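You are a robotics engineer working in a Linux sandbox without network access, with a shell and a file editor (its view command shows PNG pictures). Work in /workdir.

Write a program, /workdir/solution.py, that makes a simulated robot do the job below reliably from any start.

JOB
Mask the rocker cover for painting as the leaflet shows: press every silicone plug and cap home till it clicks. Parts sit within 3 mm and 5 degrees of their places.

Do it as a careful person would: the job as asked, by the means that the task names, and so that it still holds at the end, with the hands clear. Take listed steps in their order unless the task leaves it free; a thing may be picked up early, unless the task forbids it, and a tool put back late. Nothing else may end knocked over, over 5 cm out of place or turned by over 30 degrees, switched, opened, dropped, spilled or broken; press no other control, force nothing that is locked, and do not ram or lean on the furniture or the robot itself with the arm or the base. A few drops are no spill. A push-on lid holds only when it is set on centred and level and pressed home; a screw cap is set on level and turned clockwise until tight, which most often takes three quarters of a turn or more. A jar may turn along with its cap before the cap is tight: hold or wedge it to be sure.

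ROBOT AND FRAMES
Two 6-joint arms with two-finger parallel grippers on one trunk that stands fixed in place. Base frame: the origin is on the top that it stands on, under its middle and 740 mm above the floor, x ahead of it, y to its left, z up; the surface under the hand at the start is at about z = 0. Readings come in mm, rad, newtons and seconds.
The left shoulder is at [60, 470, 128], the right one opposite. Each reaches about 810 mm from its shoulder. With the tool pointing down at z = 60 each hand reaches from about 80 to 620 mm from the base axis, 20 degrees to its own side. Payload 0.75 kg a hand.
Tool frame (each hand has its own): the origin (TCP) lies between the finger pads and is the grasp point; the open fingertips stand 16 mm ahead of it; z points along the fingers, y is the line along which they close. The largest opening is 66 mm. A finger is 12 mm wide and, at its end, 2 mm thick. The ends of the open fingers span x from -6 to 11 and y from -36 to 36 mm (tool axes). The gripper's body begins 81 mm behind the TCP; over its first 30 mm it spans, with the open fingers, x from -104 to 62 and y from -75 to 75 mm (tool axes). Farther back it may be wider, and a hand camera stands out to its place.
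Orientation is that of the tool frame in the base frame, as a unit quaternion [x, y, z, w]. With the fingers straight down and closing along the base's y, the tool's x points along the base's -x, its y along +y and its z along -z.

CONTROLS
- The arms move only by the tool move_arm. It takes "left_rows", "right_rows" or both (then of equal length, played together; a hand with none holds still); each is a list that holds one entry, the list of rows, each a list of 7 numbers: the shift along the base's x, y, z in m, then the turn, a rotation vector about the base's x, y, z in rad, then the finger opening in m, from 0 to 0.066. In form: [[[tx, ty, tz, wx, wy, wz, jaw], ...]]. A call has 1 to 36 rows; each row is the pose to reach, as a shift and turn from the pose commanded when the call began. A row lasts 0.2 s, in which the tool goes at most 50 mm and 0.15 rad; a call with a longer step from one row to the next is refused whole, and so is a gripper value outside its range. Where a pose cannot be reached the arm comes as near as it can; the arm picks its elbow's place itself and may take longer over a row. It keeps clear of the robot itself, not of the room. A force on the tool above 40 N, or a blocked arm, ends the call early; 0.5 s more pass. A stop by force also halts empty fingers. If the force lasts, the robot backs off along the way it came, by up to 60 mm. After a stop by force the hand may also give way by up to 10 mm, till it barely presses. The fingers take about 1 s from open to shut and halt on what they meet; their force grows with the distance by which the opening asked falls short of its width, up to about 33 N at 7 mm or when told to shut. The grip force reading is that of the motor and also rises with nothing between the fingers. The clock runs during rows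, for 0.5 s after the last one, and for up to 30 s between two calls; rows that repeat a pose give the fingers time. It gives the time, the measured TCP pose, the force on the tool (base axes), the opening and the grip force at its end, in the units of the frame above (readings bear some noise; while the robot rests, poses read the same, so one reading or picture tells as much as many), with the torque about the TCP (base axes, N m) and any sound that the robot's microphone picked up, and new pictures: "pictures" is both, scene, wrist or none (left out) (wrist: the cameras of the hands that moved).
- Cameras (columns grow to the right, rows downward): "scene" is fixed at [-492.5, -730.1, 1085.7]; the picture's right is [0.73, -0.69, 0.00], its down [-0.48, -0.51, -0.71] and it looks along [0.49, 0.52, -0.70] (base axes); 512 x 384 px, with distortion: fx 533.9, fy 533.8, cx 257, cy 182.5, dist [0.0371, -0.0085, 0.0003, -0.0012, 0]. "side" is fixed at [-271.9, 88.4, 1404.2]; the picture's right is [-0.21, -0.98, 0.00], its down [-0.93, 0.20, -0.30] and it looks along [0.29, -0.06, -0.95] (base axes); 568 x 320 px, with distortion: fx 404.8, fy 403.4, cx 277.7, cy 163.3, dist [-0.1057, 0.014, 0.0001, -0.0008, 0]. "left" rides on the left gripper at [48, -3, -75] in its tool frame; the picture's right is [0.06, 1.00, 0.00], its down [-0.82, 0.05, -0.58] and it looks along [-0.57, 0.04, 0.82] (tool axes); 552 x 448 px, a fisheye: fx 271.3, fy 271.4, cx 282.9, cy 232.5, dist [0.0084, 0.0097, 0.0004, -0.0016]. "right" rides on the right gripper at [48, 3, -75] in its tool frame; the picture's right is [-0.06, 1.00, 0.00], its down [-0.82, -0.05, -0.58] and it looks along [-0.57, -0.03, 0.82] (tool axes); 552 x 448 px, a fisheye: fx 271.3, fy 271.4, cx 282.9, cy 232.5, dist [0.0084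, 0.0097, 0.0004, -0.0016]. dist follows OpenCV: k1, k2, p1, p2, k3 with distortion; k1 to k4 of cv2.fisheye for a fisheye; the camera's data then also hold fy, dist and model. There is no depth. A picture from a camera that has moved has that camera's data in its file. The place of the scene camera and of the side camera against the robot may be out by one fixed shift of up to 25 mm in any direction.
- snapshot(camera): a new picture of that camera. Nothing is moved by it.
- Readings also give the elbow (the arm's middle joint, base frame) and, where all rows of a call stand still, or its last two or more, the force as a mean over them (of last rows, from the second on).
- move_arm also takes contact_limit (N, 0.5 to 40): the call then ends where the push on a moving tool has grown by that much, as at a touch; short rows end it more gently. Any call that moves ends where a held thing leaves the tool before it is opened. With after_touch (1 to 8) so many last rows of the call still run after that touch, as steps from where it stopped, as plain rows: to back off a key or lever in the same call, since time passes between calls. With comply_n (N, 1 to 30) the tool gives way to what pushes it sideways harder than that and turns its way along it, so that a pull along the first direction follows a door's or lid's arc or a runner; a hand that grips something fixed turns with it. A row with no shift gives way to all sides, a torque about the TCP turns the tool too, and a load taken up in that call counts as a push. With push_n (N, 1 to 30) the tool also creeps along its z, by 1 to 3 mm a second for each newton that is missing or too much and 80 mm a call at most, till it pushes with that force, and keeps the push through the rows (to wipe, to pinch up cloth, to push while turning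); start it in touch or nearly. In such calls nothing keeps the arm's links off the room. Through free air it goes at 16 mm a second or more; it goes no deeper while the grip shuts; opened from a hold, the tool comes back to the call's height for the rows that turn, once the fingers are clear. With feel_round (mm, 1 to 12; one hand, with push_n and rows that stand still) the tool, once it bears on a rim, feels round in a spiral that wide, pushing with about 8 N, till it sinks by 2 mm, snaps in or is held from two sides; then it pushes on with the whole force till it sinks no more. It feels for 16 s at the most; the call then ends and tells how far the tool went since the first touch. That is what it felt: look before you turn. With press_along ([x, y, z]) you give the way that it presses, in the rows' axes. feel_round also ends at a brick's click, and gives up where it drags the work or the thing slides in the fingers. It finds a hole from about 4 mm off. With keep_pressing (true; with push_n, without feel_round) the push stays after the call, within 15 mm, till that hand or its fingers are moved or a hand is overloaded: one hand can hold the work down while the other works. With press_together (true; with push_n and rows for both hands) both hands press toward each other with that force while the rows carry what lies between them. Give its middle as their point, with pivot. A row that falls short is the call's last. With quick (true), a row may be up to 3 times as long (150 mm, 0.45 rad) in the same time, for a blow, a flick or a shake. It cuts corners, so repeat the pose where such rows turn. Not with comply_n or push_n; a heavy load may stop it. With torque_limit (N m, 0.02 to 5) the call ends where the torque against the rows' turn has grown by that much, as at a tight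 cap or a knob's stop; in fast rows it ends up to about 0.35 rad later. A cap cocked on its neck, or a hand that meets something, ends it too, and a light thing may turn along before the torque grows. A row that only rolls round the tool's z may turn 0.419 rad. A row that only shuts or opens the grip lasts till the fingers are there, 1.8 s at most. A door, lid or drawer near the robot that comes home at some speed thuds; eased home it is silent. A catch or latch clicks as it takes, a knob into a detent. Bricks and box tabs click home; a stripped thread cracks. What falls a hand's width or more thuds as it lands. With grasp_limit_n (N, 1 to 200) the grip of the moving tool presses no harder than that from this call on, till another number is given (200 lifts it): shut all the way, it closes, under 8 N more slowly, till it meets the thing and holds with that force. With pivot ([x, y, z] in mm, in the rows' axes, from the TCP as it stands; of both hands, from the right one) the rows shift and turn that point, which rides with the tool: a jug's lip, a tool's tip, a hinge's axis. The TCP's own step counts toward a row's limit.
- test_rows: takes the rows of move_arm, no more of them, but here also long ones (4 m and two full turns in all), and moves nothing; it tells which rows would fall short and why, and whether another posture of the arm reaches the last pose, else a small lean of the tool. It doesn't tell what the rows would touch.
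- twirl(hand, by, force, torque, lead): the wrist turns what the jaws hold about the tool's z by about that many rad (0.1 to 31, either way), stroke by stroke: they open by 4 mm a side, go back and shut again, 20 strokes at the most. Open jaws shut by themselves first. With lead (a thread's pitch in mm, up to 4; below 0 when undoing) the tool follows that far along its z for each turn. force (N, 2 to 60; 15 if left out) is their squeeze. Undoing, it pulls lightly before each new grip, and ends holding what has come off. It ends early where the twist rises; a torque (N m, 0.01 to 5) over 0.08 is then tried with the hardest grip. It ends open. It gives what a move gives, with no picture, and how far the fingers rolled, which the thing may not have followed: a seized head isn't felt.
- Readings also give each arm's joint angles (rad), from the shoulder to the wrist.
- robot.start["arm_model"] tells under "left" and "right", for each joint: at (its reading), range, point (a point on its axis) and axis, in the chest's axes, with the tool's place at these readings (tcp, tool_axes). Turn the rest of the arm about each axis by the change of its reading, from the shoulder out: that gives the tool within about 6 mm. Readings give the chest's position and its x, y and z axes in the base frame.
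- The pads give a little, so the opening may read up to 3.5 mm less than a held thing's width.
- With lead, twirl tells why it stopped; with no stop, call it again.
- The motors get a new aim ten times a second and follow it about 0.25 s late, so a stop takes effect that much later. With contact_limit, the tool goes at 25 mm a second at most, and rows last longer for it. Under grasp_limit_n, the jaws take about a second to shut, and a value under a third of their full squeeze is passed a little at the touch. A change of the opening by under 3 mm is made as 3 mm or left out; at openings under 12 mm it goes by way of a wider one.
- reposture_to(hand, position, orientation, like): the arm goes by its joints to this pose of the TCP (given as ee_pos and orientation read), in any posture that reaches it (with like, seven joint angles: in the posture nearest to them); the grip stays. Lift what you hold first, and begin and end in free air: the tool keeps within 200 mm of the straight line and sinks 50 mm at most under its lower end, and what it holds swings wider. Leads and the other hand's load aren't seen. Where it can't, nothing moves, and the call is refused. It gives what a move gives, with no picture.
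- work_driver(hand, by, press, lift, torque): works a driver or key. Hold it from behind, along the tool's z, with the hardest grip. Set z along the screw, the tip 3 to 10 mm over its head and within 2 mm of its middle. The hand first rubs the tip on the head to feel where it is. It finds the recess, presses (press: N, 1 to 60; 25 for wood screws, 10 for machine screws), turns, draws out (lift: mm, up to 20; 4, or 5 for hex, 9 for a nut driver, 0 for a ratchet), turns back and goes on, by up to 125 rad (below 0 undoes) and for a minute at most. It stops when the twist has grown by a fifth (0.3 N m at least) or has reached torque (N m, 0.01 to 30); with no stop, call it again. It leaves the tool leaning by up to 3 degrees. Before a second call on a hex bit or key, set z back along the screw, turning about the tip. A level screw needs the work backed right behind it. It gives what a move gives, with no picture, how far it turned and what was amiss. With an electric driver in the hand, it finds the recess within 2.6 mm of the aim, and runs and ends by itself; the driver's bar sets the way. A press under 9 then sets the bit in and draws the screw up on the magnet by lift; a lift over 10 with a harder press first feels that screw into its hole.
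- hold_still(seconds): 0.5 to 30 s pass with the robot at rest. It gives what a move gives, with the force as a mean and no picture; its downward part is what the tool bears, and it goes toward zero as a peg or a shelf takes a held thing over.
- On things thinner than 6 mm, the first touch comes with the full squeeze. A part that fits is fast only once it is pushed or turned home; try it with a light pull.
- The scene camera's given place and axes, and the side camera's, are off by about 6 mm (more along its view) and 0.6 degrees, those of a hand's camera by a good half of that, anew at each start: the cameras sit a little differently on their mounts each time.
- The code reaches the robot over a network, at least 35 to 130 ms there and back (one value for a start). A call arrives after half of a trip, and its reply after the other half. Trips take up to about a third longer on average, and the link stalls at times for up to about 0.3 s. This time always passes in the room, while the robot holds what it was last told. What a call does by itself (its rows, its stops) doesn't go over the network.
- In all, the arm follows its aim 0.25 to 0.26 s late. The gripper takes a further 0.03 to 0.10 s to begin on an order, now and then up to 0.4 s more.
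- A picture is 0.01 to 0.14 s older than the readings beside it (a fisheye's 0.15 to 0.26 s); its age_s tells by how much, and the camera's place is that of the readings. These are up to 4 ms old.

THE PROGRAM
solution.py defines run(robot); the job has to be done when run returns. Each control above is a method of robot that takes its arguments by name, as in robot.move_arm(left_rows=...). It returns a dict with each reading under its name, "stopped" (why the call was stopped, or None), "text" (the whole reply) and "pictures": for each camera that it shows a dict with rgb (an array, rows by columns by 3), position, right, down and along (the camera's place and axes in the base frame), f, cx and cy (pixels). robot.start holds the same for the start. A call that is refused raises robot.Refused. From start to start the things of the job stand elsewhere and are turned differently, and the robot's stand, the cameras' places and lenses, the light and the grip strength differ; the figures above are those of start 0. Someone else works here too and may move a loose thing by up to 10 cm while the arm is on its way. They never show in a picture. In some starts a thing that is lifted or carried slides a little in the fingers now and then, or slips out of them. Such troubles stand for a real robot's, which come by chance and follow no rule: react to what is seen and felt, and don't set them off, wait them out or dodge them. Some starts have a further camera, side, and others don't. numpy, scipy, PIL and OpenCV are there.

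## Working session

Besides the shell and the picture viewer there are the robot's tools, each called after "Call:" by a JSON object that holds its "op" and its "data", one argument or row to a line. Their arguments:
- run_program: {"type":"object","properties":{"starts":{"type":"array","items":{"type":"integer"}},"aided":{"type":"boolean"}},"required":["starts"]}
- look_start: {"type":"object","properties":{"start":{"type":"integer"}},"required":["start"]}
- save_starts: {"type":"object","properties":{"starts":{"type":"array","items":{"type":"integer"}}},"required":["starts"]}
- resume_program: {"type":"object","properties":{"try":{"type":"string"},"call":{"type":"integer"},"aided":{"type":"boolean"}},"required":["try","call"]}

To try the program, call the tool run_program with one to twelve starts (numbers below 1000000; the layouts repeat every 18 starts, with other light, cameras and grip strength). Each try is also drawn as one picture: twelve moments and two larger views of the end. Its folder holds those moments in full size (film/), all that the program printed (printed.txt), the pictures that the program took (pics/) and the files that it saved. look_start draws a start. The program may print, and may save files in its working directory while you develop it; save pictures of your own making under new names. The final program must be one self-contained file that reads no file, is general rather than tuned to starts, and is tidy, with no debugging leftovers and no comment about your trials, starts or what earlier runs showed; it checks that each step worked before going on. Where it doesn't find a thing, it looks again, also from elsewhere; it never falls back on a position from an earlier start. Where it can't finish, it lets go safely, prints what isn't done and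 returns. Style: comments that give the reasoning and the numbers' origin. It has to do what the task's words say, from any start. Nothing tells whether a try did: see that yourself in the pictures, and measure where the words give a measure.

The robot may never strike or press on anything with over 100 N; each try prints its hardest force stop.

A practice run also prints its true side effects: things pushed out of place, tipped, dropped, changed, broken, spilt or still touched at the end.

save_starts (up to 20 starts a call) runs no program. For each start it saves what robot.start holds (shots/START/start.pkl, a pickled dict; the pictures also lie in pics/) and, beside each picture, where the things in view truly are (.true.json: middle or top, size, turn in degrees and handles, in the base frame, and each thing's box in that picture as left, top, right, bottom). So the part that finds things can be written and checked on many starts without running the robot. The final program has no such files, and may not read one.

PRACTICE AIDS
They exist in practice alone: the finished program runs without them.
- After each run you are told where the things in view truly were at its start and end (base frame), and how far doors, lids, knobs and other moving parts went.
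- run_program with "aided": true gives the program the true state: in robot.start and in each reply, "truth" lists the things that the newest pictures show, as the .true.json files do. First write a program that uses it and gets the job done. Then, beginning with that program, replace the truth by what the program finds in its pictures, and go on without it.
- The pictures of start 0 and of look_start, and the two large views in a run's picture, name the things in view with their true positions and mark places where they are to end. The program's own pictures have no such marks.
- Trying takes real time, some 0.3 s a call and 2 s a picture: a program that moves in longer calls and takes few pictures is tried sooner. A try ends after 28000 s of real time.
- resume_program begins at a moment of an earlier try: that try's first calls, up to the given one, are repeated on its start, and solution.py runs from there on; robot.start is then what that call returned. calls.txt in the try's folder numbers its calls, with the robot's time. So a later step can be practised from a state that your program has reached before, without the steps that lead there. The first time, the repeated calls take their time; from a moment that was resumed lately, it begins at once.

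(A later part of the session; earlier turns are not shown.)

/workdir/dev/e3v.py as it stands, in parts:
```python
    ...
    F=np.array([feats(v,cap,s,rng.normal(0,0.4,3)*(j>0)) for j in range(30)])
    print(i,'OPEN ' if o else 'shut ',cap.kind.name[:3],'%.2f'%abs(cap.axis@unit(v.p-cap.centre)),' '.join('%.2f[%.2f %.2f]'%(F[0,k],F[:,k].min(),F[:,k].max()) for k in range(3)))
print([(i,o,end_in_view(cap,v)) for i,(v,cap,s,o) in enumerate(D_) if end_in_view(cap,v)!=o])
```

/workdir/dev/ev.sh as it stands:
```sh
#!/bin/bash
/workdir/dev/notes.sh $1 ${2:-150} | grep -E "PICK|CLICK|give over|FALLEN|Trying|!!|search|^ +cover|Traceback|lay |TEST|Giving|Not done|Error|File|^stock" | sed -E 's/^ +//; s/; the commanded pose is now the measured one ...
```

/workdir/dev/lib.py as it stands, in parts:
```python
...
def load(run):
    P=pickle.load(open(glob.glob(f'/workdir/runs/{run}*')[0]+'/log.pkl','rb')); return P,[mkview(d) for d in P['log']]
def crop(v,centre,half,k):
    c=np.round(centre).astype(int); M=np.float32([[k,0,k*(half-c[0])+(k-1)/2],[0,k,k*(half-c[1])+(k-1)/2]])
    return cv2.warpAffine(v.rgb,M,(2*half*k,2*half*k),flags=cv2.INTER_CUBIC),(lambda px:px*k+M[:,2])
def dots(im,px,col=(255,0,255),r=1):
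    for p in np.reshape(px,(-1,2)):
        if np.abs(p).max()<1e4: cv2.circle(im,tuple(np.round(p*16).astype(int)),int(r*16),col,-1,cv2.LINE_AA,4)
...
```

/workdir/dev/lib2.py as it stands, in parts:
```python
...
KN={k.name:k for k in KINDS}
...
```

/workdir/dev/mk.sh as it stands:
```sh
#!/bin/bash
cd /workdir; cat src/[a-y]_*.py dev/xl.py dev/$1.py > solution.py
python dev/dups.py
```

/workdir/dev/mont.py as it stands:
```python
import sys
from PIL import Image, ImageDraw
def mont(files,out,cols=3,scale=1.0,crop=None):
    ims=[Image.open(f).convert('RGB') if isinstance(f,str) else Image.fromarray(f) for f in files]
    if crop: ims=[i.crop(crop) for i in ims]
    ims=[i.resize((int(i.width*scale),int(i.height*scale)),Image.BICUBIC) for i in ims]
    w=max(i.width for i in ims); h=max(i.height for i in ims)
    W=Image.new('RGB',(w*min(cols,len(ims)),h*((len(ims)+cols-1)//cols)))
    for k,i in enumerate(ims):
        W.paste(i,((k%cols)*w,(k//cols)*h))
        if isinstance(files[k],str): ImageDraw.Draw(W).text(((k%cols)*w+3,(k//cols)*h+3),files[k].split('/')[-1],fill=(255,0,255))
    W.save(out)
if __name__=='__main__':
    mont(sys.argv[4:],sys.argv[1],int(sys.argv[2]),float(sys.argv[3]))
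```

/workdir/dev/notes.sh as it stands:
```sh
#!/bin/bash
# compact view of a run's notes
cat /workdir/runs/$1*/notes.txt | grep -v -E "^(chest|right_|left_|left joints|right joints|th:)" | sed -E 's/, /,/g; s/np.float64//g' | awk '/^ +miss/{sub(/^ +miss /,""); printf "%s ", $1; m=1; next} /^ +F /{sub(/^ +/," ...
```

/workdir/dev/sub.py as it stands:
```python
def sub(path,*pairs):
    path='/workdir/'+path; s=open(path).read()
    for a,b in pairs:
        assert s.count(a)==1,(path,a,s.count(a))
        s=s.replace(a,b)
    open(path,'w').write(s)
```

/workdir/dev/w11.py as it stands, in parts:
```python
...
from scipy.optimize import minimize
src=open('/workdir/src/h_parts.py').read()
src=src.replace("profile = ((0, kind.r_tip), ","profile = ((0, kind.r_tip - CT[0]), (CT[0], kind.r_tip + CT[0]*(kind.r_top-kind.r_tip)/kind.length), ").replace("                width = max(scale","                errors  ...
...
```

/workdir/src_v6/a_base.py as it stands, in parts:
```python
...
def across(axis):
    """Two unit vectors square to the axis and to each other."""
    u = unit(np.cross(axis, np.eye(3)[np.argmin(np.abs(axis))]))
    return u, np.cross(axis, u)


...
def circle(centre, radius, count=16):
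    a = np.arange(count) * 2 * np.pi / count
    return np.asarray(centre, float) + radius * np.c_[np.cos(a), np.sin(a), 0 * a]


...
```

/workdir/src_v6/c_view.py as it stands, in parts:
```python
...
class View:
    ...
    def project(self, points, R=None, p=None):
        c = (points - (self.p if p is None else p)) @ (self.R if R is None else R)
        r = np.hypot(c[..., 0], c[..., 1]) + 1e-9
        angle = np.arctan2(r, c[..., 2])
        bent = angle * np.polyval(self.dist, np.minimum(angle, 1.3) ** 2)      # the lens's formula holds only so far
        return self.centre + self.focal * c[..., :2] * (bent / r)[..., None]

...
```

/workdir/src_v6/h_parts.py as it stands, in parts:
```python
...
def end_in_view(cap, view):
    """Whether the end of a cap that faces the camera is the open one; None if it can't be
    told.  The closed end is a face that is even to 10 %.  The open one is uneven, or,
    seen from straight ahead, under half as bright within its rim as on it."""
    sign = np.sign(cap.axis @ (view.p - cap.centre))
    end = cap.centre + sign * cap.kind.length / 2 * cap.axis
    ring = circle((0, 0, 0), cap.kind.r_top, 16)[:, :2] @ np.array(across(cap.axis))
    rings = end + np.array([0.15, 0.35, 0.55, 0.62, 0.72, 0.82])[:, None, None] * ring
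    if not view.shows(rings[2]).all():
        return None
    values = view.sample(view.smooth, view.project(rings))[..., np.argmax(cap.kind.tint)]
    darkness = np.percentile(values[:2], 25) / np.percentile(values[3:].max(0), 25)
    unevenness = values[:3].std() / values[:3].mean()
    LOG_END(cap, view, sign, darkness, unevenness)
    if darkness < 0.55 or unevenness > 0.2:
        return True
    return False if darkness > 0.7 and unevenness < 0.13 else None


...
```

```bash
cd /workdir; for s in 118 124 112; do echo == $s; dev/ev.sh 044_start$s 150 | grep -v TEST | sed 's/sup 0\.[0-9]* d .*str/str/' ; grep -c TEST runs/044_start$s/notes.txt; done
```

```text
== 118

stock [('yel',(0.76)),('red',(0.88)),('red',(0.82)),('red',(0.78)),('blu',(0.76)),('blu',(0.84)),('blu',(0.78)),('blu',(0.61)),('ora',(0.89)),('ora',(
PICK yel t144 v28 cost 0.3 [-54.2,318.2,28.8] az1.00 -> (-44,120) l - lean 35 str 0 => ok
PICK red t213 v33 cost 0.1 [15.9,220.5,27.8] az1.00 -> (0,80) l - lean 15 str 0 => ok
PICK red t269 v38 cost 0.1 [-54.0,248.1,28.2] az1.00 -> (0,0) l - lean 20 str 0 => ok
PICK red t330 v45 cost 0.2 [71.4,208.0,27.8] az1.00 -> (0,-80) l - lean 35 str 0 => ok
PICK blu t388 v52 cost 1.1 [74.9,350.5,17.8] az0.14 -> (-48,-40) l - lean -45 str 0 => ok
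PICK blu t463 v57 cost 2.9 [124.2,251.1,5.8] az0.14 -> (-48,40) l - lean 45 str 0 => ok
PICK blu t519 v62 cost 4.9 [-1.9,265.2,17.8] az0.14 -> (0,-132) l l lean -5 str 0
lay left 0.03 0.76 [173.64 279.02   5.77] [0.64 0.76 0.14]
PICK blu t575 v66 cost 0.7 [174.9,277.4,5.8] az0.14 -> (0,-132) l - lean -35 str 0 => ok
cover board [  3.82 266.    -0.  ] -0.01 [35.14 70.  ]
PICK blu t753 v89 cost 2.6 [-34.0,362.6,5.8] az0.14 -> (-48,-120) l - lean -40 str 0 => ok
PICK ora t831 v96 cost 3.2 [47.2,-347.6,13.0] az-1.00 -> (48,-130) r r lean -35 str 0
lay right 0.0 5.13 [ 197.27 -412.34    9.17] [0.17 0.99 0.  ]
PICK ora t886 v100 cost 4.1 [3.4,-252.1,21.2] az0.00 -> (48,-85) r r lean -30 str 0
lay right 0.07 0.45 [ 129.   -370.8     9.17] [ 0.72 -0.69  0.  ]
PICK ora t950 v104 cost 0.4 [128.9,-371.2,9.2] az0.00 -> (48,-130) r - lean -40 str 0 => ok
PICK ora t1014 v111 cost 5.1 [198.3,-412.9,9.2] az0.00 -> (48,-85) r r lean 20 str 0
lay right 0.01 0.39 [ 102.51 -389.58    9.17] [ 0.76 -0.65  0.  ]
PICK ora t1073 v115 cost 0.4 [103.7,-389.7,9.2] az0.00 -> (48,-85) r - lean -40 str 0 => ok
PICK gre t1170 v126 cost 3.3 [46.6,-275.7,17.9] az-0.00 -> (50,122) r r lean -5 str 0
lay right 0.06 0.81 [  73.25 -412.14    5.95] [ 0.91 -0.41  0.  ]
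PICK gre t1226 v130 cost 0.8 [71.8,-412.7,5.9] az0.00 -> (50,122) r - lean -40 str 0
lay right 0.04 1.59 [ 163.87 -404.89    5.95] [ 0.71 -0.71  0.  ]
PICK gre t1368 v151 cost 3.3 [114.5,-228.2,5.9] az0.00 -> (50,122) r r lean -5 str 0
lay right 0.08 1.63 [ 237.76 -402.99    5.95] [ 0.17 -0.99  0.  ]
PICK gre t1436 v155 cost 0.7 [236.7,-402.3,5.9] az0.00 -> (48,-35) r - lean -40 str 0 => ok
PICK gre t1518 v164 cost 3.3 [-83.3,-221.9,17.9] az0.00 -> (48,45) r r lean 25 str 0
lay right 0.05 1.02 [ 112.37 -392.74    5.95] [ 0.04 -1.    0.  ]
PICK gre t1591 v168 cost 1.0 [111.8,-395.3,5.9] az0.00 -> (48,45) r - lean -40 str 0 => ok
PICK gre t1668 v179 cost 3.9 [93.0,-294.0,14.2] az-1.00 -> (50,122) r r lean -35 str 0
lay right 0.21 1.9 [  89.67 -372.67    5.95] [-0.51  0.86  0.  ]
PICK gre t1731 v183 cost 1.7 [89.2,-371.5,5.9] az0.00 -> (50,122) r - lean -35 str 0 => ok
PICK gre t1804 v188 cost 7.6 [164.3,-406.7,5.9] az0.00 -> (4,134) r r lean -5 str 0
lay right 0.06 3.45 [ 114.08 -395.81    5.95] [-0.77  0.64  0.  ]
PICK gre t1856 v192 cost 3.2 [114.3,-395.6,5.9] az0.00 -> (4,134) r - lean -35 str 0 => ok
0
== 124

stock [('yel',(0.81)),('red',(0.76)),('red',(0.83)),('red',(0.84)),('blu',(0.78)),('blu',(0.82)),('blu',(0.91)),('blu',(0.82)),('ora',(0.82)),('ora',(
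PICK yel t137 v28 cost 5.7 [-105.3,303.1,16.1] az0.15 -> (-44,120) l l lean -24 str 0
lay left 0.03 0.24 [142.24 377.8   16.14] [-0.04  0.99  0.15]
PICK yel t192 v32 cost 0.2 [144.3,379.0,16.1] az0.15 -> (-44,120) l - lean -45 str 0 => ok
PICK red t257 v37 cost 0.1 [-54.0,248.0,27.8] az1.00 -> (0,80) l - lean 15 str 0 => ok
PICK red t319 v44 cost 3.2 [118.8,248.8,12.1] az0.15 -> (0,-80) l l lean -10 str 0
lay left 0.07 0.32 [136.99 394.5   12.06] [0.99 0.07 0.15]
PICK red t371 v48 cost 0.2 [138.7,394.5,12.1] az0.15 -> (0,-80) l - lean -45 str 0 => ok
PICK red t441 v55 cost 3.5 [36.9,373.3,12.1] az0.15 -> (0,0) l l lean 40 str 0
lay left 0.08 0.29 [172.45 357.99  12.06] [0.9  0.4  0.15]
PICK red t495 v59 cost 0.2 [170.1,355.2,12.1] az0.15 -> (0,0) l - lean -45 str 0 => ok
PICK blu t573 v66 cost 0.5 [89.1,342.8,17.2] az0.14 -> (-48,-40) l - lean -45 str 0 => ok
PICK blu t646 v73 cost 3.1 [50.1,239.3,17.8] az0.14 -> (-48,40) l l lean 5 str 0
lay left 0.03 0.41 [200.63 384.92   5.77] [0.55 0.82 0.14]
PICK blu t719 v77 cost 0.7 [200.7,385.0,5.8] az0.14 -> (0,-132) l - lean -35 str 0 => ok
PICK blu t808 v88 cost 3.6 [-19.3,287.4,17.8] az0.14 -> (-48,40) l l lean 15 str 0
lay left 0.01 0.4 [169.21 403.52   5.77] [-0.37  0.92  0.14]
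PICK blu t866 v92 cost 0.4 [168.7,401.8,5.8] az0.14 -> (-48,40) l - lean -40 str 0
NOCLICK blue [-48.  40.]
TAMP CLICK blue [-48.  40.] 1.0 [ 0.57  0.09 -0.08]
PICK blu t986 v103 cost 5.3 [-58.1,352.6,17.8] az0.14 -> (-48,-120) l - lean -35 str 0 => ok
PICK ora t1063 v110 cost 2.1 [74.1,-291.2,21.2] az0.00 -> (48,-85) r - lean -35 str 0
NOCLICK orange [ 48. -85.]
TAMP CLICK orange [ 48. -85.] 1.0 [-3.35 -0.24  0.17]
PICK ora t1159 v119 cost 4.6 [-22.1,-350.9,9.2] az0.00 -> (48,-130) r r lean -20 str 0
lay right 0.01 0.39 [ 194.33 -380.96    9.17] [0.79 0.61 0.  ]
PICK ora t1214 v123 cost 0.4 [192.9,-375.9,9.2] az0.00 -> (48,-130) r - lean -40 str 0
cover follows [-1.64 -3.2   0.  ] -0.01 => ok
PICK gre t1300 v136 cost 3.2 [112.5,-217.9,7.5] az0.14 -> (48,-35) r r lean 0 str 0
lay right 0.08 0.79 [ 176.69 -345.72    5.95] [ 0.56 -0.83  0.  ]
PICK gre t1361 v140 cost 0.7 [175.7,-346.4,5.9] az0.00 -> (50,122) r - lean -40 str 0 => ok
PICK gre t1439 v147 cost 3.1 [29.1,-239.9,17.9] az0.00 -> (48,-35) r r lean -5 str 0
lay right 0.0 0.71 [ 254.72 -283.61    5.95] [ 0.03 -1.    0.  ]
PICK gre t1504 v151 cost 0.7 [252.9,-282.9,5.9] az0.00 -> (48,45) r - lean -40 str 0 => ok
PICK gre t1575 v156 cost 3.8 [15.9,-308.3,17.9] az0.00 -> (48,-35) r r lean -40 str 0
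lay right 0.05 0.76 [ 224.77 -385.05    5.95] [-0.56  0.83  0.  ]
PICK gre t1630 v160 cost 0.7 [222.8,-384.2,5.9] az0.00 -> (48,-35) r - lean -40 str 0 => ok
PICK gre t1699 v169 cost 6.4 [-111.9,-273.5,5.9] az0.00 -> (4,134) r r lean 40 str 0
lay right 0.03 1.23 [ 239.76 -349.47    5.95] [-0.49 -0.87  0.  ]
PICK gre t1761 v173 cost 1.2 [240.4,-351.5,5.9] az0.00 -> (4,134) r - lean -45 str 0 => ok
0
== 112

stock [('yel',(0.86)),('red',(0.84)),('red',(0.81)),('red',(0.83)),('blu',(0.78)),('blu',(0.88)),('blu',(0.85)),('blu',(0.65)),('ora',(0.9)),('ora',(0
PICK yel t152 v29 cost 3.1 [-109.9,310.1,16.1] az0.15 -> (-44,120) l l lean 25 str 0
!! stopped in row 6 (left hand): the held thing left the tool []
Trying again: the left arm was held up: stopped in row 6 (left hand): the held thing left the tool.
FALLEN [-111.65  308.19   64.31]
PICK yel t205 v35 cost 0.1 [-105.8,315.3,15.8] az1.00 -> (-44,120) l - lean 20 str 0 => ok
PICK red t268 v42 cost 0.1 [89.3,244.9,27.8] az1.00 -> (0,0) l - lean 15 str 0 => ok
PICK red t341 v51 cost 0.1 [9.3,318.0,27.2] az1.00 -> (0,80) l - lean 15 str 0 => ok
PICK red t404 v58 cost 3.2 [3.9,186.3,14.2] az0.33 -> (0,-80) l l lean 15 str 0
lay left 0.01 0.22 [223.87 404.91  12.06] [-0.49 -0.86  0.15]
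PICK red t454 v62 cost 0.2 [222.8,403.8,12.1] az0.15 -> (0,-80) l - lean -45 str 0 => ok
PICK blu t521 v67 cost 0.1 [65.8,298.6,27.9] az1.00 -> (-48,40) l - lean 15 str 0
NOCLICK blue [-48.  40.]
TAMP CLICK blue [-48.  40.] 1.0 [ 0.34 -0.48  0.56]
PICK blu t618 v76 cost 0.6 [48.1,345.5,17.8] az0.14 -> (0,-132) l - lean -40 str 0
give over
PICK blu t652 v81 cost 2.7 [42.5,348.5,17.8] az0.14 -> (-48,-40) l - lean -30 str 0 => ok
PICK blu t708 v88 cost 3.3 [-78.4,392.3,5.8] az0.14 -> (-48,-120) l l lean -25 str 0
lay left 0.12 0.57 [169.27 429.8    5.77] [ 0.37 -0.92  0.14]
PICK blu t772 v92 cost 0.5 [170.1,430.1,5.8] az0.14 -> (0,-132) l - lean -40 str 0 => ok
PICK blu t859 v103 cost 3.3 [-26.9,417.4,5.8] az0.14 -> (-48,-120) l l lean 0 str 0
lay left 0.02 0.48 [139.76 397.92   5.77] [ 0.37 -0.92  0.14]
PICK blu t910 v107 cost 0.5 [138.4,396.4,5.8] az0.14 -> (-48,-120) l - lean -40 str 0 => ok
PICK ora t996 v118 cost 3.1 [80.7,-285.4,21.2] az0.00 -> (48,-130) r r lean -20 str 0
lay right 0.02 0.4 [ 163.78 -419.31    9.17] [-0.31 -0.95  0.  ]
PICK ora t1046 v122 cost 0.4 [164.1,-420.2,9.2] az0.00 -> (48,-130) r - lean -40 str 0 => ok
PICK ora t1121 v131 cost 4.8 [-45.7,-339.7,9.2] az0.00 -> (48,-85) r r lean 5 str 0
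lay right 0.03 0.41 [ 156.09 -353.61    9.17] [-0.48 -0.88  0.  ]
PICK ora t1176 v135 cost 0.4 [155.8,-354.9,9.2] az0.00 -> (48,-85) r - lean -40 str 0 => ok
PICK gre t1262 v144 cost 0.3 [4.0,-236.9,23.7] az1.00 -> (4,134) r - lean 35 str 0 => ok
PICK gre t1325 v149 cost 0.7 [67.7,-249.3,17.9] az0.00 -> (48,45) r - lean -45 str 0 => ok
PICK gre t1390 v156 cost 0.8 [-12.5,-319.6,17.9] az0.00 -> (50,122) r - lean -45 str 0 => ok
PICK gre t1446 v161 cost 0.8 [-76.9,-280.0,17.9] az0.00 -> (48,-35) r - lean -40 str 0 => ok
0
```

```bash
cd /workdir; awk '/t1226/,/t1368/' runs/044_start118/notes.txt | cut -c1-190 | grep -v "miss\|boards" | head -60
```

```text
PICK gre t1226 v130 cost 0.8 [71.8, -412.7, 5.9] az0.00 -> (50, 122) r - lean -40 sup 0.84 d [-0.6, 0.6, -0.1] str 0
    jaw 10.1 20.8
    over right 0.0 2.45 [ 51.05 112.  ] 1.45
  held v131 [(56, 83), (127, 189)] sup [0.58 0.67] tip [0.9, -3.9, 55.4] tilt [1.1, 1.1] chg [-0.3, -1.9, -0.2] [-0.1, 0.1]
  held v133 [(52, 87), (106, 157)] sup [0.53 0.7 ] tip [0.1, -0.5, 20.1] tilt [-0.0, 0.4] chg [0.3, -0.0, -0.1] [0.0, 0.2]
      F -1 [-0.8, 2.1, 19.0] [-0.6, 0.1, 4.6] 11.3  
  held v135 [(59, 87), (108, 158)] sup [0.66 0.57] tip [0.1, 0.2, 20.6] tilt [-0.8, 0.8] chg [0.0, -0.2, -0.6] [-0.6, 0.2]
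      F -1 [0.4, 2.2, 17.6] [-0.5, -0.8, 4.0] 11.3  
  held v137 [(58, 87), (106, 160)] sup [0.6  0.62] tip [-0.8, 1.5, 23.5] tilt [-1.2, 1.1] chg [0.7, -0.0, 0.9] [-0.7, 0.1]
  held v139 [(55, 86), (107, 149)] sup [0.53 0.6 ] tip [-0.9, -0.5, 19.1] tilt [-0.2, 0.2] chg [-0.9, -0.2, 0.1] [-0.4, 0.2]
      F -1 [-0.8, 2.2, 18.7] [-2.9, -3.0, 2.6] 11.3  
  held v141 [(52, 87), (107, 159)] sup [0.56 0.58] tip [-0.9, 1.7, 22.8] tilt [-0.6, 0.4] chg [1.4, -0.5, -0.6] [-0.7, 0.3]
  held v143 [(53, 87), (109, 158)] sup [0.56 0.57] tip [-0.7, 1.1, 22.9] tilt [-0.6, 0.2] chg [-0.5, 0.0, 0.9] [-0.6, 0.4]
  held v145 [(54, 86), (101, 150)] sup [0.57 0.63] tip [0.8, 0.2, 19.0] tilt [-1.7, 1.0] chg [0.2, 0.1, -0.4] [-0.6, 0.5]
      F -1 [1.3, 3.0, 18.1] [-3.1, -6.2, 3.0] 11.3  
    lay right 0.04 1.59 [ 163.87 -404.89    5.95] [ 0.71 -0.71  0.  ]
  end gre v150 sup 0.88 sign 1 facing 0.82 dark 0.18 uneven 0.84
  costs [[3.3, 3.6, 3.1, 3.1], [3.5, 3.8, 3.3, 3.3], [3.9, 4.3, 3.8, 3.8], [7.3, 7.6, 7.1, 7.1]]
PICK gre t1368 v151 cost 3.3 [114.5, -228.2, 5.9] az0.00 -> (50, 122) r r lean -5 sup 0.90 d [-0.9, -0.1, -0.4] str 0
```

```bash
cd /workdir; awk '/t152 /,/t268/' runs/044_start112/notes.txt | cut -c1-190 | head -30; cat dev/h6.py dev/q1.py
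```

```text
PICK yel t152 v29 cost 3.1 [-109.9, 310.1, 16.1] az0.15 -> (-44, 120) l l lean 25 sup 0.92 d [-0.1, -1.4, -0.6] str 0
  boards 5/9 0/0 0/0
      miss [1.1, -1.4, 1.0] 0.2
      miss [0.8, -1.2, 1.2] 0.2
      miss [-0.0, 1.0, 1.6] 0.8
      miss [0.0, -0.1, 1.7] 0.5
      miss [-0.7, 0.8, -0.9] 0.3
    jaw 33.4 46.0
  !! stopped in row 6 (left hand): the held thing left the tool; the commanded pose is now the measured one []
Trying again: the left arm was held up: stopped in row 6 (left hand): the held thing left the tool; the commanded pose is now the measured one.
    FALLEN [-111.65  308.19   64.31]
  boards 25/105 0/0 5/10
  costs [[0.1]]
PICK yel t205 v35 cost 0.1 [-105.8, 315.3, 15.8] az1.00 -> (-44, 120) l - lean 20 sup 0.74 d [-0.5, -0.7, 0.9] str 0
  boards 6/10 0/0 0/0
      miss [-0.6, -1.5, -0.1] 0.4
      miss [-0.4, 0.1, -0.2] 0.6
      miss [0.8, 1.8, 0.5] 0.2
      miss [-0.1, 0.1, 0.3] 0.4
    jaw 33.8 46.0
    over left 0.0 1.9 [ 20.99 208.  ] 1.78
  held v36 [(249, 310), (178, 337)] sup [0.45 0.78] tip [0.8, 3.3, 34.7] tilt [-0.2, -1.5] chg [-0.9, 0.5, -0.1] [0.3, 0.0]
      miss [0.4, 2.7, -1.5] 0.4
      miss [-0.7, -0.3, 0.7] 0.2
      miss [0.7, -1.6, 1.0] 0.3
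      miss [-0.9, 0.8, 0.6] 0.4
  held v38 [(154, 254), (167, 320)] sup [0.54 0.55] tip [-0.4, -1.2, 13.7] tilt [0.5, 0.5] chg [-0.3, -0.7, -1.0] [0.4, 0.2]
      miss [0.4, -0.6, 1.0] 0.2
      miss [-0.0, -0.0, 0.5] 0.2
  held v40 [(168, 251), (160, 321)] sup [0.6  0.66] tip [-0.0, -0.2, 14.2] tilt [0.8, 0.7] chg [-0.1, -0.3, -0.3] [0.3, 0.2]
from lib2 import *
P,V=load(sys.argv[1]); ims=[]
for v in V: v.contours={}
for e in P['ev']:
    if e[0]=='held' and e[1][0] in [int(a) for a in sys.argv[2:]]:
        k=KN[e[2]]; fit=Part(k,e[5],e[6])
        for i in e[1]:
            v=V[i]; half=int(26*271/np.linalg.norm(v.p-fit.centre)); z=max(1,round(230/half))
            im,f=crop(v,v.project(fit.centre),half,z); im=np.clip(im*(1.5 if im.mean()<90 else 1.0),0,255).astype(np.uint8)
            sil=silhouette(fit.outline(),v.p)+v.p; cv2.polylines(im,[np.round(f(v.project(sil))*16).astype(np.int32)],True,(255,0,255),1,cv2.LINE_AA,4)
            dots(im,f(v.project(v.p+100*v.contour(k)[0])),(0,255,255),1.2)
            dots(im,f(v.project(circle(e[7]+(k.z_mouth-k.z_home)*UP,k.r_fit,30))),(255,255,0),1)
            for c in cv2.findContours(v.hidden,cv2.RETR_LIST,cv2.CHAIN_APPROX_NONE)[0]: dots(im,f(c[::2,0].astype(float)),(255,255,255),0.7)
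            ims+= [cv2.resize(im,(460,460))]; print(i,fm(v.p-fit.centre))
mont(ims,'/workdir/v/a.png',2)
from lib2 import *
P,V=load(sys.argv[1]); idx=[int(a) for a in sys.argv[2:]]
mont([V[i].rgb for i in idx],'/workdir/v/a.png',3,0.9)
```

```bash
cd /workdir; awk '/t1073/,/t1226/' runs/044_start118/notes.txt | cut -c1-190 | grep  "end \|PICK\|lay\|jaw"; awk '/t886/,/t1073/' runs/044_start118/notes.txt | cut -c1-190 | grep  "end \|PICK\|lay\|jaw"; python - <<'EOF'
import pickle,numpy as np
np.set_printoptions(precision=2,suppress=True)
P=pickle.load(open('/workdir/runs/044_start118/log.pkl','rb'))
for e in P['ev']:
    if e[0] in('end','pick') and e[2][:3]=='gre': print(e)
EOF
```

```text
PICK ora t1073 v115 cost 0.4 [103.7, -389.7, 9.2] az0.00 -> (48, -85) r - lean -40 sup 0.92 d [-0.0, 0.3, -1.1] str 0
    jaw 14.4 27.2
  end gre v122 sup 0.88 sign 1 facing 0.62 dark 0.71 uneven 0.06
  end gre v123 sup 0.88 sign -1 facing 0.84 dark 0.33 uneven 0.65
  end gre v124 sup 0.65 sign 1 facing 0.81 dark 0.97 uneven 0.24
  end gre v125 sup 0.79 sign 1 facing 0.94 dark 0.27 uneven 0.58
PICK gre t1170 v126 cost 3.3 [46.6, -275.7, 17.9] az-0.00 -> (50, 122) r r lean -5 sup 0.90 d [-2.7, -0.6, 1.5] str 0
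    jaw 9.8 20.8
    lay right 0.06 0.81 [  73.25 -412.14    5.95] [ 0.91 -0.41  0.  ]
PICK gre t1226 v130 cost 0.8 [71.8, -412.7, 5.9] az0.00 -> (50, 122) r - lean -40 sup 0.84 d [-0.6, 0.6, -0.1] str 0
PICK ora t886 v100 cost 4.1 [3.4, -252.1, 21.2] az0.00 -> (48, -85) r r lean -30 sup 0.84 d [-0.7, 0.7, -0.3] str 0
    jaw 14.8 27.2
    lay right 0.07 0.45 [ 129.   -370.8     9.17] [ 0.72 -0.69  0.  ]
PICK ora t950 v104 cost 0.4 [128.9, -371.2, 9.2] az0.00 -> (48, -130) r - lean -40 sup 0.92 d [-0.4, 0.3, -1.2] str 0
    jaw 16.0 27.2
PICK ora t1014 v111 cost 5.1 [198.3, -412.9, 9.2] az0.00 -> (48, -85) r r lean 20 sup 0.92 d [0.7, 0.1, -0.8] str 0
    jaw 14.8 27.2
    lay right 0.01 0.39 [ 102.51 -389.58    9.17] [ 0.76 -0.65  0.  ]
PICK ora t1073 v115 cost 0.4 [103.7, -389.7, 9.2] az0.00 -> (48, -85) r - lean -40 sup 0.92 d [-0.0, 0.3, -1.1] str 0
('end', 122, 'green stud cap', array([ 114.65, -228.16,    6.27]), array([-0.92,  0.4 , -0.02]), np.float64(1.0), np.float32(0.70826435), np.float32(0.06428955))
('end', 123, 'green stud cap', array([ -83.17, -221.  ,   19.31]), array([-0.48,  0.88,  0.  ]), np.float64(-1.0), np.float32(0.33267707), np.float32(0.65479815))
('end', 124, 'green stud cap', array([  44.42, -275.7 ,   18.37]), array([ 0.61, -0.79,  0.02]), np.float64(1.0), np.float32(0.9739978), np.float32(0.24450867))
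('end', 125, 'green stud cap', array([  93.31, -292.97,   15.02]), array([-0.02, -0.01,  1.  ]), np.float64(1.0), np.float32(0.27000058), np.float32(0.57657796))
('pick', 126, 'green stud cap', array([  43.85, -276.36,   19.46]), array([-0.6 ,  0.8 , -0.02]))
('pick', 130, 'green stud cap', array([  71.15, -412.13,    5.88]), array([ 0.91, -0.41, -0.01]))
('end', 150, 'green stud cap', array([ 164.99, -407.32,    6.01]), array([ 0.68, -0.74, -0.02]), np.float64(1.0), np.float32(0.17519647), np.float32(0.84119165))
('pick', 151, 'green stud cap', array([ 113.59, -228.36,    5.59]), array([-0.92,  0.4 ,  0.02]))
('pick', 155, 'green stud cap', array([ 236.51, -401.35,    6.05]), array([ 0.17, -0.98,  0.01]))
('pick', 164, 'green stud cap', array([ -82.74, -221.42,   19.67]), array([-0.48,  0.88,  0.02]))
('pick', 168, 'green stud cap', array([ 111.45, -394.53,    6.13]), array([ 0.05, -1.  ,  0.01]))
('pick', 179, 'green stud cap', array([  93.74, -293.87,   14.48]), array([ 0.  , -0.01, -1.  ]))
('pick', 183, 'green stud cap', array([  89.22, -371.21,    6.24]), array([-0.5 ,  0.87,  0.03]))
('pick', 188, 'green stud cap', array([ 164.18, -405.96,    5.42]), array([-0.69,  0.73, -0.02]))
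('pick', 192, 'green stud cap', array([ 114.73, -395.14,    6.46]), array([-0.76,  0.65,  0.01]))
```

```bash
cd /workdir; grep -h "  end " runs/03[4-9]*/notes.txt runs/04*/notes.txt | awk '{print $2,$5,$9,$11,$13}' | sort -k4 -n | awk '{printf "%s s%s f%s d%s u%s | ", $1,$2,$3,$4,$5; if(NR%5==0) print ""}'; cat > dev/q11.py <<'EOF'
from lib2 import *
ims=[]
for run in sorted(glob.glob('/workdir/runs/03[4-9]*/log.pkl')+glob.glob('/workdir/runs/04*/log.pkl')):
    P,V=load(run.split('/')[-2])
    for e in P.get('ev',[]):
        if e[0]=='end' and not (e[6]<0.45 or (e[6]>0.75 and e[7]<0.1)):
            v=V[e[1]]; k=KN[e[2]]; end=e[3]+e[5]*k.length/2*e[4]; half=int(16*271/np.linalg.norm(v.p-end))
            im,f=crop(v,v.project(end),half,4); im=np.clip(im*(1.5 if im.mean()<90 else 1.0),0,255).astype(np.uint8)
            dots(im,f(v.project(end+circle((0,0,0),k.r_top*.55,16)[:,:2]@np.array(across(e[4])))),(255,0,255),1)
            im=cv2.resize(im,(200,200)); cv2.putText(im,'%.2f %.2f'%e[6:8],(2,14),0,0.5,(255,255,255)); ims.append(im)
    del P,V
mont(ims,'/workdir/v/a.png',6)
EOF
cd dev; python q11.py
```

```text
gre s0.88 f0.82 d0.13 u0.84 | gre s0.88 f0.80 d0.16 u0.65 | gre s0.88 f0.82 d0.18 u0.84 | gre s0.81 f0.88 d0.19 u0.64 | gre s0.87 f0.91 d0.19 u0.79 | 
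gre s0.88 f0.85 d0.23 u0.54 | ora s0.78 f0.93 d0.23 u0.49 | gre s0.79 f0.76 d0.24 u0.57 | ora s0.82 f0.90 d0.24 u0.50 | gre s0.79 f0.94 d0.27 u0.58 | 
gre s0.82 f0.89 d0.27 u0.53 | gre s0.87 f0.88 d0.27 u0.62 | gre s0.79 f0.81 d0.29 u0.64 | gre s0.83 f0.78 d0.29 u0.66 | gre s0.88 f0.85 d0.30 u0.48 | 
ora s0.88 f0.99 d0.30 u0.25 | gre s0.76 f0.78 d0.31 u0.59 | gre s0.88 f0.84 d0.33 u0.65 | gre s0.75 f0.79 d0.36 u0.43 | gre s0.83 f0.88 d0.37 u0.60 | 
ora s0.81 f0.91 d0.37 u0.40 | ora s0.84 f0.78 d0.47 u0.39 | gre s0.82 f0.64 d0.48 u0.35 | ora s0.90 f0.77 d0.51 u0.27 | ora s0.85 f0.68 d0.52 u0.24 | 
ora s0.89 f0.68 d0.60 u0.22 | ora s0.78 f0.75 d0.68 u0.29 | gre s0.88 f0.62 d0.71 u0.06 | ora s0.83 f0.61 d0.71 u0.19 | gre s0.76 f0.51 d0.77 u0.07 | 
gre s0.89 f0.61 d0.79 u0.03 | gre s0.89 f0.43 d0.80 u0.07 | gre s0.73 f0.47 d0.85 u0.25 | gre s0.83 f0.77 d0.87 u0.10 | gre s0.80 f0.78 d0.91 u0.06 | 
gre s0.65 f0.81 d0.97 u0.24 | gre s0.75 f0.60 d0.97 u0.06 | gre s0.74 f0.91 d0.98 u0.02 | gre s0.86 f0.86 d0.99 u0.06 | gre s0.82 f0.95 d1.03 u0.01 | 
gre s0.86 f0.83 d1.04 u0.25 | ora s0.83 f0.79 d1.05 u0.05 | ora s0.80 f0.73 d1.09 u0.04 | ora s0.89 f0.83 d1.09 u0.04 | ora s0.82 f0.69 d1.12 u0.08 | 
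gre s0.79 f0.81 d1.13 u0.07 | ora s0.85 f0.62 d1.13 u0.06 | 
```

View /workdir/v/a.png

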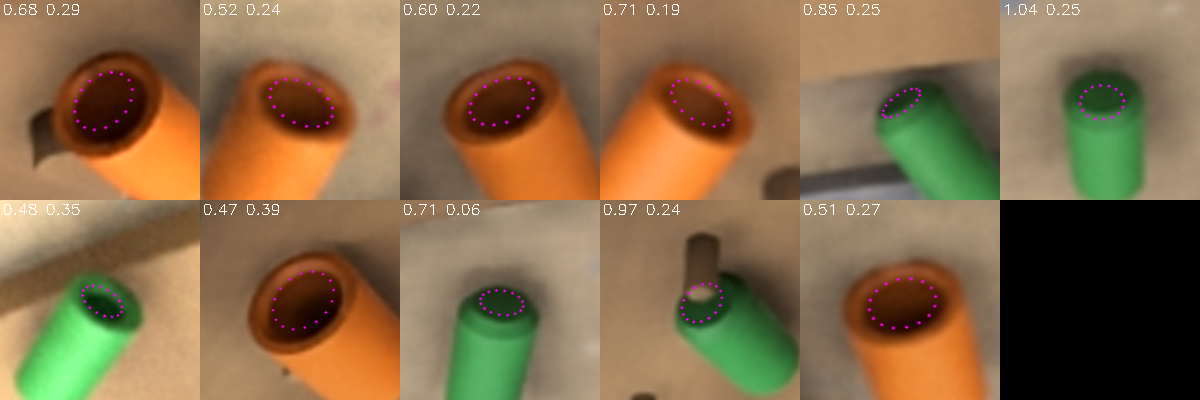

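```bash
cd /workdir/dev; python - <<'EOF'
from sub import sub
sub('src/h_parts.py',
('''    told.  The closed end is a face that is even to 10 %.  The open one is uneven, or,
    seen from straight ahead, under half as bright within its rim as on it."""''','''    told.  The closed end is a face that is even to 10 %.  The open one is about half as
    bright within its rim as on it; seen aslant it is a little brighter, but uneven."""'''),
('if darkness < 0.55 or unevenness > 0.2:','if darkness < (0.75 if unevenness > 0.17 else 0.55):'))
EOF
cd ..; dev/mk.sh e17
```

```text
(no output)
```

Call:
{"op": "run_program", "data": {
  "starts": [113,115,116,119]
}}

```text
start 113: the program ran to its end; ended at 1452 s after 712 calls; force stops 0; side effects: none; picture: runs/045_start113/film.png
truly, at the start (base frame, mm): yellow filler plug middle [216.0, 308.0, 28.0], turned -90.0 degrees; red well plug middle [193.0, 249.0, 28.0], turned -56.0 degrees; red well plug middle [279.0, 308.0, 28.0], turned -90.0 degrees; red well plug middle [306.0, 376.0, 12.0], turned 0.0 degrees; blue thread plug middle [399.0, 315.0, 6.0], turned 175.0 degrees; blue thread plug middle [259.0, 175.0, 6.0], turned -64.0 degrees; blue thread plug middle [204.0, 363.0, 6.0], turned 60.0 degrees; blue thread plug middle [283.0, 236.0, 27.0], turned -45.0 degrees; orange stub cap middle [185.0, -238.0, 21.0], turned 119.0 degrees; orange stub cap middle [250.0, -321.0, 21.0], turned 85.0 degrees; green stud cap middle [241.0, -231.0, 18.0], turned 67.0 degrees; green stud cap middle [358.0, -303.0, 6.0], turned -93.0 degrees; green stud cap middle [278.0, -259.0, 18.0], turned -98.0 degrees; green stud cap middle [309.0, -275.0, 18.0], turned 92.0 degrees; masking leaflet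 middle [499.0, -11.0, 133.0], turned -97.0 degrees; rocker cover middle [270.0, -10.0, 34.0], turned -90.0 degrees
truly, at the end (base frame, mm): yellow filler plug middle [226.0, 111.0, 60.0], turned 36.0 degrees; red well plug middle [270.0, 71.0, 60.0], turned -101.0 degrees; red well plug middle [270.0, -9.0, 60.0], turned -42.0 degrees; red well plug middle [270.0, -89.0, 60.0], turned -160.0 degrees; blue thread plug middle [270.0, -141.0, 59.0], turned 43.0 degrees; blue thread plug middle [222.0, -129.0, 59.0], turned -109.0 degrees; blue thread plug middle [222.0, 31.0, 59.0], turned -111.0 degrees; blue thread plug middle [222.0, -49.0, 59.0], turned -35.0 degrees; orange stub cap middle [318.0, -94.0, 60.0], turned -84.0 degrees; orange stub cap middle [318.0, -139.0, 60.0], turned 180.0 degrees; green stud cap middle [320.0, 113.0, 59.0], turned -63.0 degrees; green stud cap middle [318.0, -44.0, 59.0], turned 44.0 degrees; green stud cap middle [274.0, 125.0, 59.0], turned -56.0 degrees; green stud cap middle [318.0, 36.0, 59.0], turned -100.0 degrees; plug board middle [274.0, 271.0, 10.0], turned -90.0 degrees; cap board middle [262.0, -273.0, 11.0], turned -99.0 degrees
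14 734

start 115: the program ran to its end; ended at 1689 s after 776 calls; force stops 0; side effects: none; picture: runs/045_start115/film.png
truly, at the start (base frame, mm): yellow filler plug middle [162.0, 376.0, 16.0], turned -83.0 degrees; red well plug middle [386.0, 259.0, 12.0], turned 84.0 degrees; red well plug middle [279.0, 358.0, 28.0], turned -90.0 degrees; red well plug middle [269.0, 228.0, 14.0], turned 121.0 degrees; blue thread plug middle [336.0, 222.0, 6.0], turned 118.0 degrees; blue thread plug middle [240.0, 401.0, 14.0], turned 70.0 degrees; blue thread plug middle [291.0, 321.0, 18.0], turned 27.0 degrees; blue thread plug middle [181.0, 214.0, 6.0], turned 69.0 degrees; orange stub cap middle [288.0, -144.0, 13.0], turned 94.0 degrees; orange stub cap middle [232.0, -176.0, 21.0], turned -95.0 degrees; green stud cap middle [264.0, -281.0, 18.0], turned 12.0 degrees; green stud cap middle [233.0, -218.0, 18.0], turned -124.0 degrees; green stud cap middle [184.0, -274.0, 18.0], turned 90.0 degrees; green stud cap middle [363.0, -313.0, 6.0], turned 115.0 degrees; masking leaflet middle [530.0, -24.0, 133.0], turned -88.0 degrees; rocker cover middle [270.0, 40.0, 34.0], turned -90.0 degrees
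truly, at the end (base frame, mm): yellow filler plug middle [227.0, 162.0, 60.0], turned -68.0 degrees; red well plug middle [270.0, 41.0, 60.0], turned -73.0 degrees; red well plug middle [270.0, -39.0, 60.0], turned -64.0 degrees; red well plug middle [271.0, 121.0, 60.0], turned 56.0 degrees; blue thread plug middle [222.0, 2.0, 59.0], turned -106.0 degrees; blue thread plug middle [222.0, 82.0, 59.0], turned 57.0 degrees; blue thread plug middle [221.0, -78.0, 59.0], turned 33.0 degrees; blue thread plug middle [269.0, -91.0, 59.0], turned 102.0 degrees; orange stub cap middle [317.0, -89.0, 60.0], turned -177.0 degrees; orange stub cap middle [318.0, -44.0, 60.0], turned -51.0 degrees; green stud cap middle [275.0, 175.0, 59.0], turned -119.0 degrees; green stud cap middle [318.0, 6.0, 59.0], turned -29.0 degrees; green stud cap middle [321.0, 163.0, 59.0], turned -150.0 degrees; green stud cap middle [318.0, 86.0, 59.0], turned 141.0 degrees; plug board middle [274.0, 320.0, 10.0], turned -90.0 degrees; cap board middle [269.0, -225.0, 11.0], turned -90.0 degrees
14 798

start 116: the program ran to its end; ended at 1564 s after 724 calls; force stops 0; side effects: none; picture: runs/045_start116/film.png
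truly, at the start (base frame, mm): yellow filler plug middle [157.0, 306.0, 28.0], turned -84.0 degrees; red well plug middle [162.0, 211.0, 28.0], turned 119.0 degrees; red well plug middle [219.0, 313.0, 28.0], turned -84.0 degrees; red well plug middle [226.0, 268.0, 28.0], turned 77.0 degrees; blue thread plug middle [258.0, 204.0, 18.0], turned -55.0 degrees; blue thread plug middle [302.0, 311.0, 18.0], turned -30.0 degrees; blue thread plug middle [273.0, 355.0, 18.0], turned 110.0 degrees; blue thread plug middle [342.0, 294.0, 6.0], turned -155.0 degrees; orange stub cap middle [170.0, -203.0, 14.0], turned 98.0 degrees; orange stub cap middle [214.0, -239.0, 21.0], turned -15.0 degrees; green stud cap middle [221.0, -359.0, 6.0], turned -111.0 degrees; green stud cap middle [137.0, -353.0, 6.0], turned -137.0 degrees; green stud cap middle [260.0, -365.0, 6.0], turned 101.0 degrees; green stud cap middle [268.0, -217.0, 18.0], turned -170.0 degrees; masking leaflet middle [487.0, -88.0, 133.0], turned -79.0 degrees; rocker cover middle [220.0, -10.0, 34.0], turned -90.0 degrees
truly, at the end (base frame, mm): yellow filler plug middle [176.0, 115.0, 60.0], turned -64.0 degrees; red well plug middle [219.0, -6.0, 60.0], turned -159.0 degrees; red well plug middle [219.0, 74.0, 60.0], turned -56.0 degrees; red well plug middle [218.0, -86.0, 60.0], turned -81.0 degrees; blue thread plug middle [171.0, -45.0, 59.0], turned -8.0 degrees; blue thread plug middle [218.0, -138.0, 59.0], turned 72.0 degrees; blue thread plug middle [171.0, 35.0, 59.0], turned 45.0 degrees; blue thread plug middle [170.0, -125.0, 59.0], turned 136.0 degrees; orange stub cap middle [266.0, -91.0, 60.0], turned -70.0 degrees; orange stub cap middle [266.0, -136.0, 60.0], turned -36.0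 degrees; green stud cap middle [270.0, 116.0, 59.0], turned 135.0 degrees; green stud cap middle [267.0, 39.0, 59.0], turned -126.0 degrees; green stud cap middle [267.0, -41.0, 59.0], turned 81.0 degrees; green stud cap middle [224.0, 128.0, 59.0], turned -61.0 degrees; plug board middle [218.0, 275.0, 10.0], turned -84.0 degrees; cap board middle [219.0, -275.0, 11.0], turned -90.0 degrees
14 763

start 119: the program ran to its end; ended at 1738 s after 814 calls; force stops 0; side effects: none; picture: runs/045_start119/film.png
truly, at the start (base frame, mm): yellow filler plug middle [189.0, 345.0, 28.0], turned 48.0 degrees; red well plug middle [200.0, 198.0, 28.0], turned 5.0 degrees; red well plug middle [296.0, 331.0, 28.0], turned -128.0 degrees; red well plug middle [243.0, 267.0, 28.0], turned 95.0 degrees; blue thread plug middle [369.0, 313.0, 13.0], turned 5.0 degrees; blue thread plug middle [310.0, 173.0, 6.0], turned 109.0 degrees; blue thread plug middle [350.0, 355.0, 18.0], turned 101.0 degrees; blue thread plug middle [254.0, 223.0, 18.0], turned 118.0 degrees; orange stub cap middle [267.0, -396.0, 9.0], turned -81.0 degrees; orange stub cap middle [309.0, -220.0, 21.0], turned -120.0 degrees; green stud cap middle [309.0, -254.0, 18.0], turned 164.0 degrees; green stud cap middle [322.0, -357.0, 6.0], turned 108.0 degrees; green stud cap middle [260.0, -191.0, 6.0], turned -50.0 degrees; green stud cap middle [352.0, -298.0, 18.0], turned -86.0 degrees; rocker cover middle [270.0, -10.0, 34.0], turned -90.0 degrees; masking leaflet middle [544.0, 35.0, 133.0], turned -87.0 degrees
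truly, at the end (base frame, mm): yellow filler plug middle [227.0, 112.0, 60.0], turned 100.0 degrees; red well plug middle [270.0, -8.0, 60.0], turned 47.0 degrees; red well plug middle [270.0, 72.0, 60.0], turned 178.0 degrees; red well plug middle [270.0, -88.0, 60.0], turned 1.0 degrees; blue thread plug middle [222.0, -48.0, 59.0], turned 75.0 degrees; blue thread plug middle [269.0, -140.0, 59.0], turned 163.0 degrees; blue thread plug middle [222.0, 32.0, 59.0], turned 47.0 degrees; blue thread plug middle [221.0, -128.0, 59.0], turned 90.0 degrees; orange stub cap middle [317.0, -138.0, 60.0], turned -8.0 degrees; orange stub cap middle [317.0, -93.0, 60.0], turned -47.0 degrees; green stud cap middle [318.0, -43.0, 59.0], turned -78.0 degrees; green stud cap middle [275.0, 126.0, 59.0], turned 78.0 degrees; green stud cap middle [318.0, 37.0, 59.0], turned 82.0 degrees; green stud cap middle [321.0, 114.0, 59.0], turned -109.0 degrees; plug board middle [273.0, 278.0, 10.0], turned -86.0 degrees; cap board middle [269.0, -275.0, 11.0], turned -90.0 degrees
14 846
```

```bash
cd /workdir; cat > dev/odd.sh <<'EOF'
#!/bin/bash
# only the unusual events
for r in "$@"; do echo == $r; /workdir/dev/ev.sh $r 170 | sed 's/sup 0\.[0-9]* d .*str/str/' | awk '/^stock/||/^$/{next} /=> ok/&&/^PICK/{next} /^PICK/{p=$0;if($0~/ [lr] [lr] lean/){q=1;next}} /^lay/{if(q){q=0;next}} {if(q&&$0!~/^PICK/)print p; q=0; print}'; done
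EOF
chmod +x dev/odd.sh; dev/odd.sh 045_start113 045_start115 045_start116 045_start119
```

```text
== 045_start113
== 045_start115
PICK red t287 v40 cost 0.1 [9.5,317.6,28.0] az1.00 -> (0,-80) l - lean 20 str 0
cover follows [ 4.36 -0.72  0.  ] -0.01 => ok
PICK red t357 v47 cost 0.6 [115.8,219.4,12.1] az0.15 -> (0,0) l - lean -25 str 0
cover follows [2.   1.62 0.  ] -0.01 => ok
PICK blu t602 v69 cost 0.4 [152.5,269.6,5.8] az0.14 -> (-48,-120) l - lean -40 str 0
NOCLICK blue [ -48. -120.]
TAMP CLICK blue [ -48. -120.] 1.0 [-1.22 -0.29  1.19]
PICK blu t915 v95 cost 0.4 [241.6,385.6,5.8] az0.14 -> (-48,40) l - lean -40 str 0
!! stopped in row 4 (left hand): the held thing left the tool []
NOCLICK blue [-48.  40.]
TAMP CLICK blue [-48.  40.] 1.0 [ 3.54 -0.79 -0.25]
PICK blu t1089 v110 cost 0.4 [213.8,369.7,5.8] az0.14 -> (-48,-40) l - lean -40 str 0
!! stopped in row 4 (left hand): the held thing left the tool []
NOCLICK blue [-48. -40.]
TAMP CLICK blue [-48. -40.] 1.0 [ 2.92  0.68 -0.61]
PICK gre t1346 v137 cost 0.7 [-36.9,-257.9,17.9] az0.00 -> (48,-35) r - lean -40 str 0
cover follows [-1.01 -1.22  0.  ] -0.01 => ok
== 045_start116
PICK blu t553 v64 cost 1.5 [121.6,303.7,5.8] az0.14 -> (-48,-120) l - lean -30 str 0
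cover follows [0.81 3.67 0.  ] -0.0
!! stopped in row 4 (left hand): the held thing left the tool []
NOCLICK blue [ -48. -120.]
TAMP CLICK blue [ -48. -120.] 1.0 [ 1.82 -2.   -0.38]
PICK blu t699 v79 cost 3.3 [53.2,364.5,17.8] az0.14 -> (-48,40) l - lean -30 str 0
cover follows [-1.5   7.64  0.  ] -0.0 => ok
PICK ora t850 v92 cost 0.4 [137.7,-337.7,9.2] az0.00 -> (48,-130) r - lean -40 str 0
cover follows [-1.02  4.07  0.  ] -0.01 => ok
== 045_start119
PICK blu t415 v57 cost 0.1 [97.6,323.9,13.3] az0.74 -> (-48,-40) l - lean -20 str 0
Trying again: the blue and its place are not to be seen together.
cover [0. 2. 0.] 0.01 [14.63 67.  ]
NOCLICK blue [-48. -40.]
TAMP CLICK blue [-48. -40.] 1.0 [-0.81  0.42  0.15]
PICK blu t855 v99 cost 0.6 [131.0,338.1,5.8] az0.14 -> (0,-132) l - lean -40 str 0
NOCLICK blue [   0. -132.]
TAMP CLICK blue [   0. -132.] 1.0 [-0.36  0.79  0.23]
give over
PICK gre t1553 v176 cost 4.3 [52.7,-347.1,5.9] az0.00 -> (4,134) r r lean -5 str 0
give over
```

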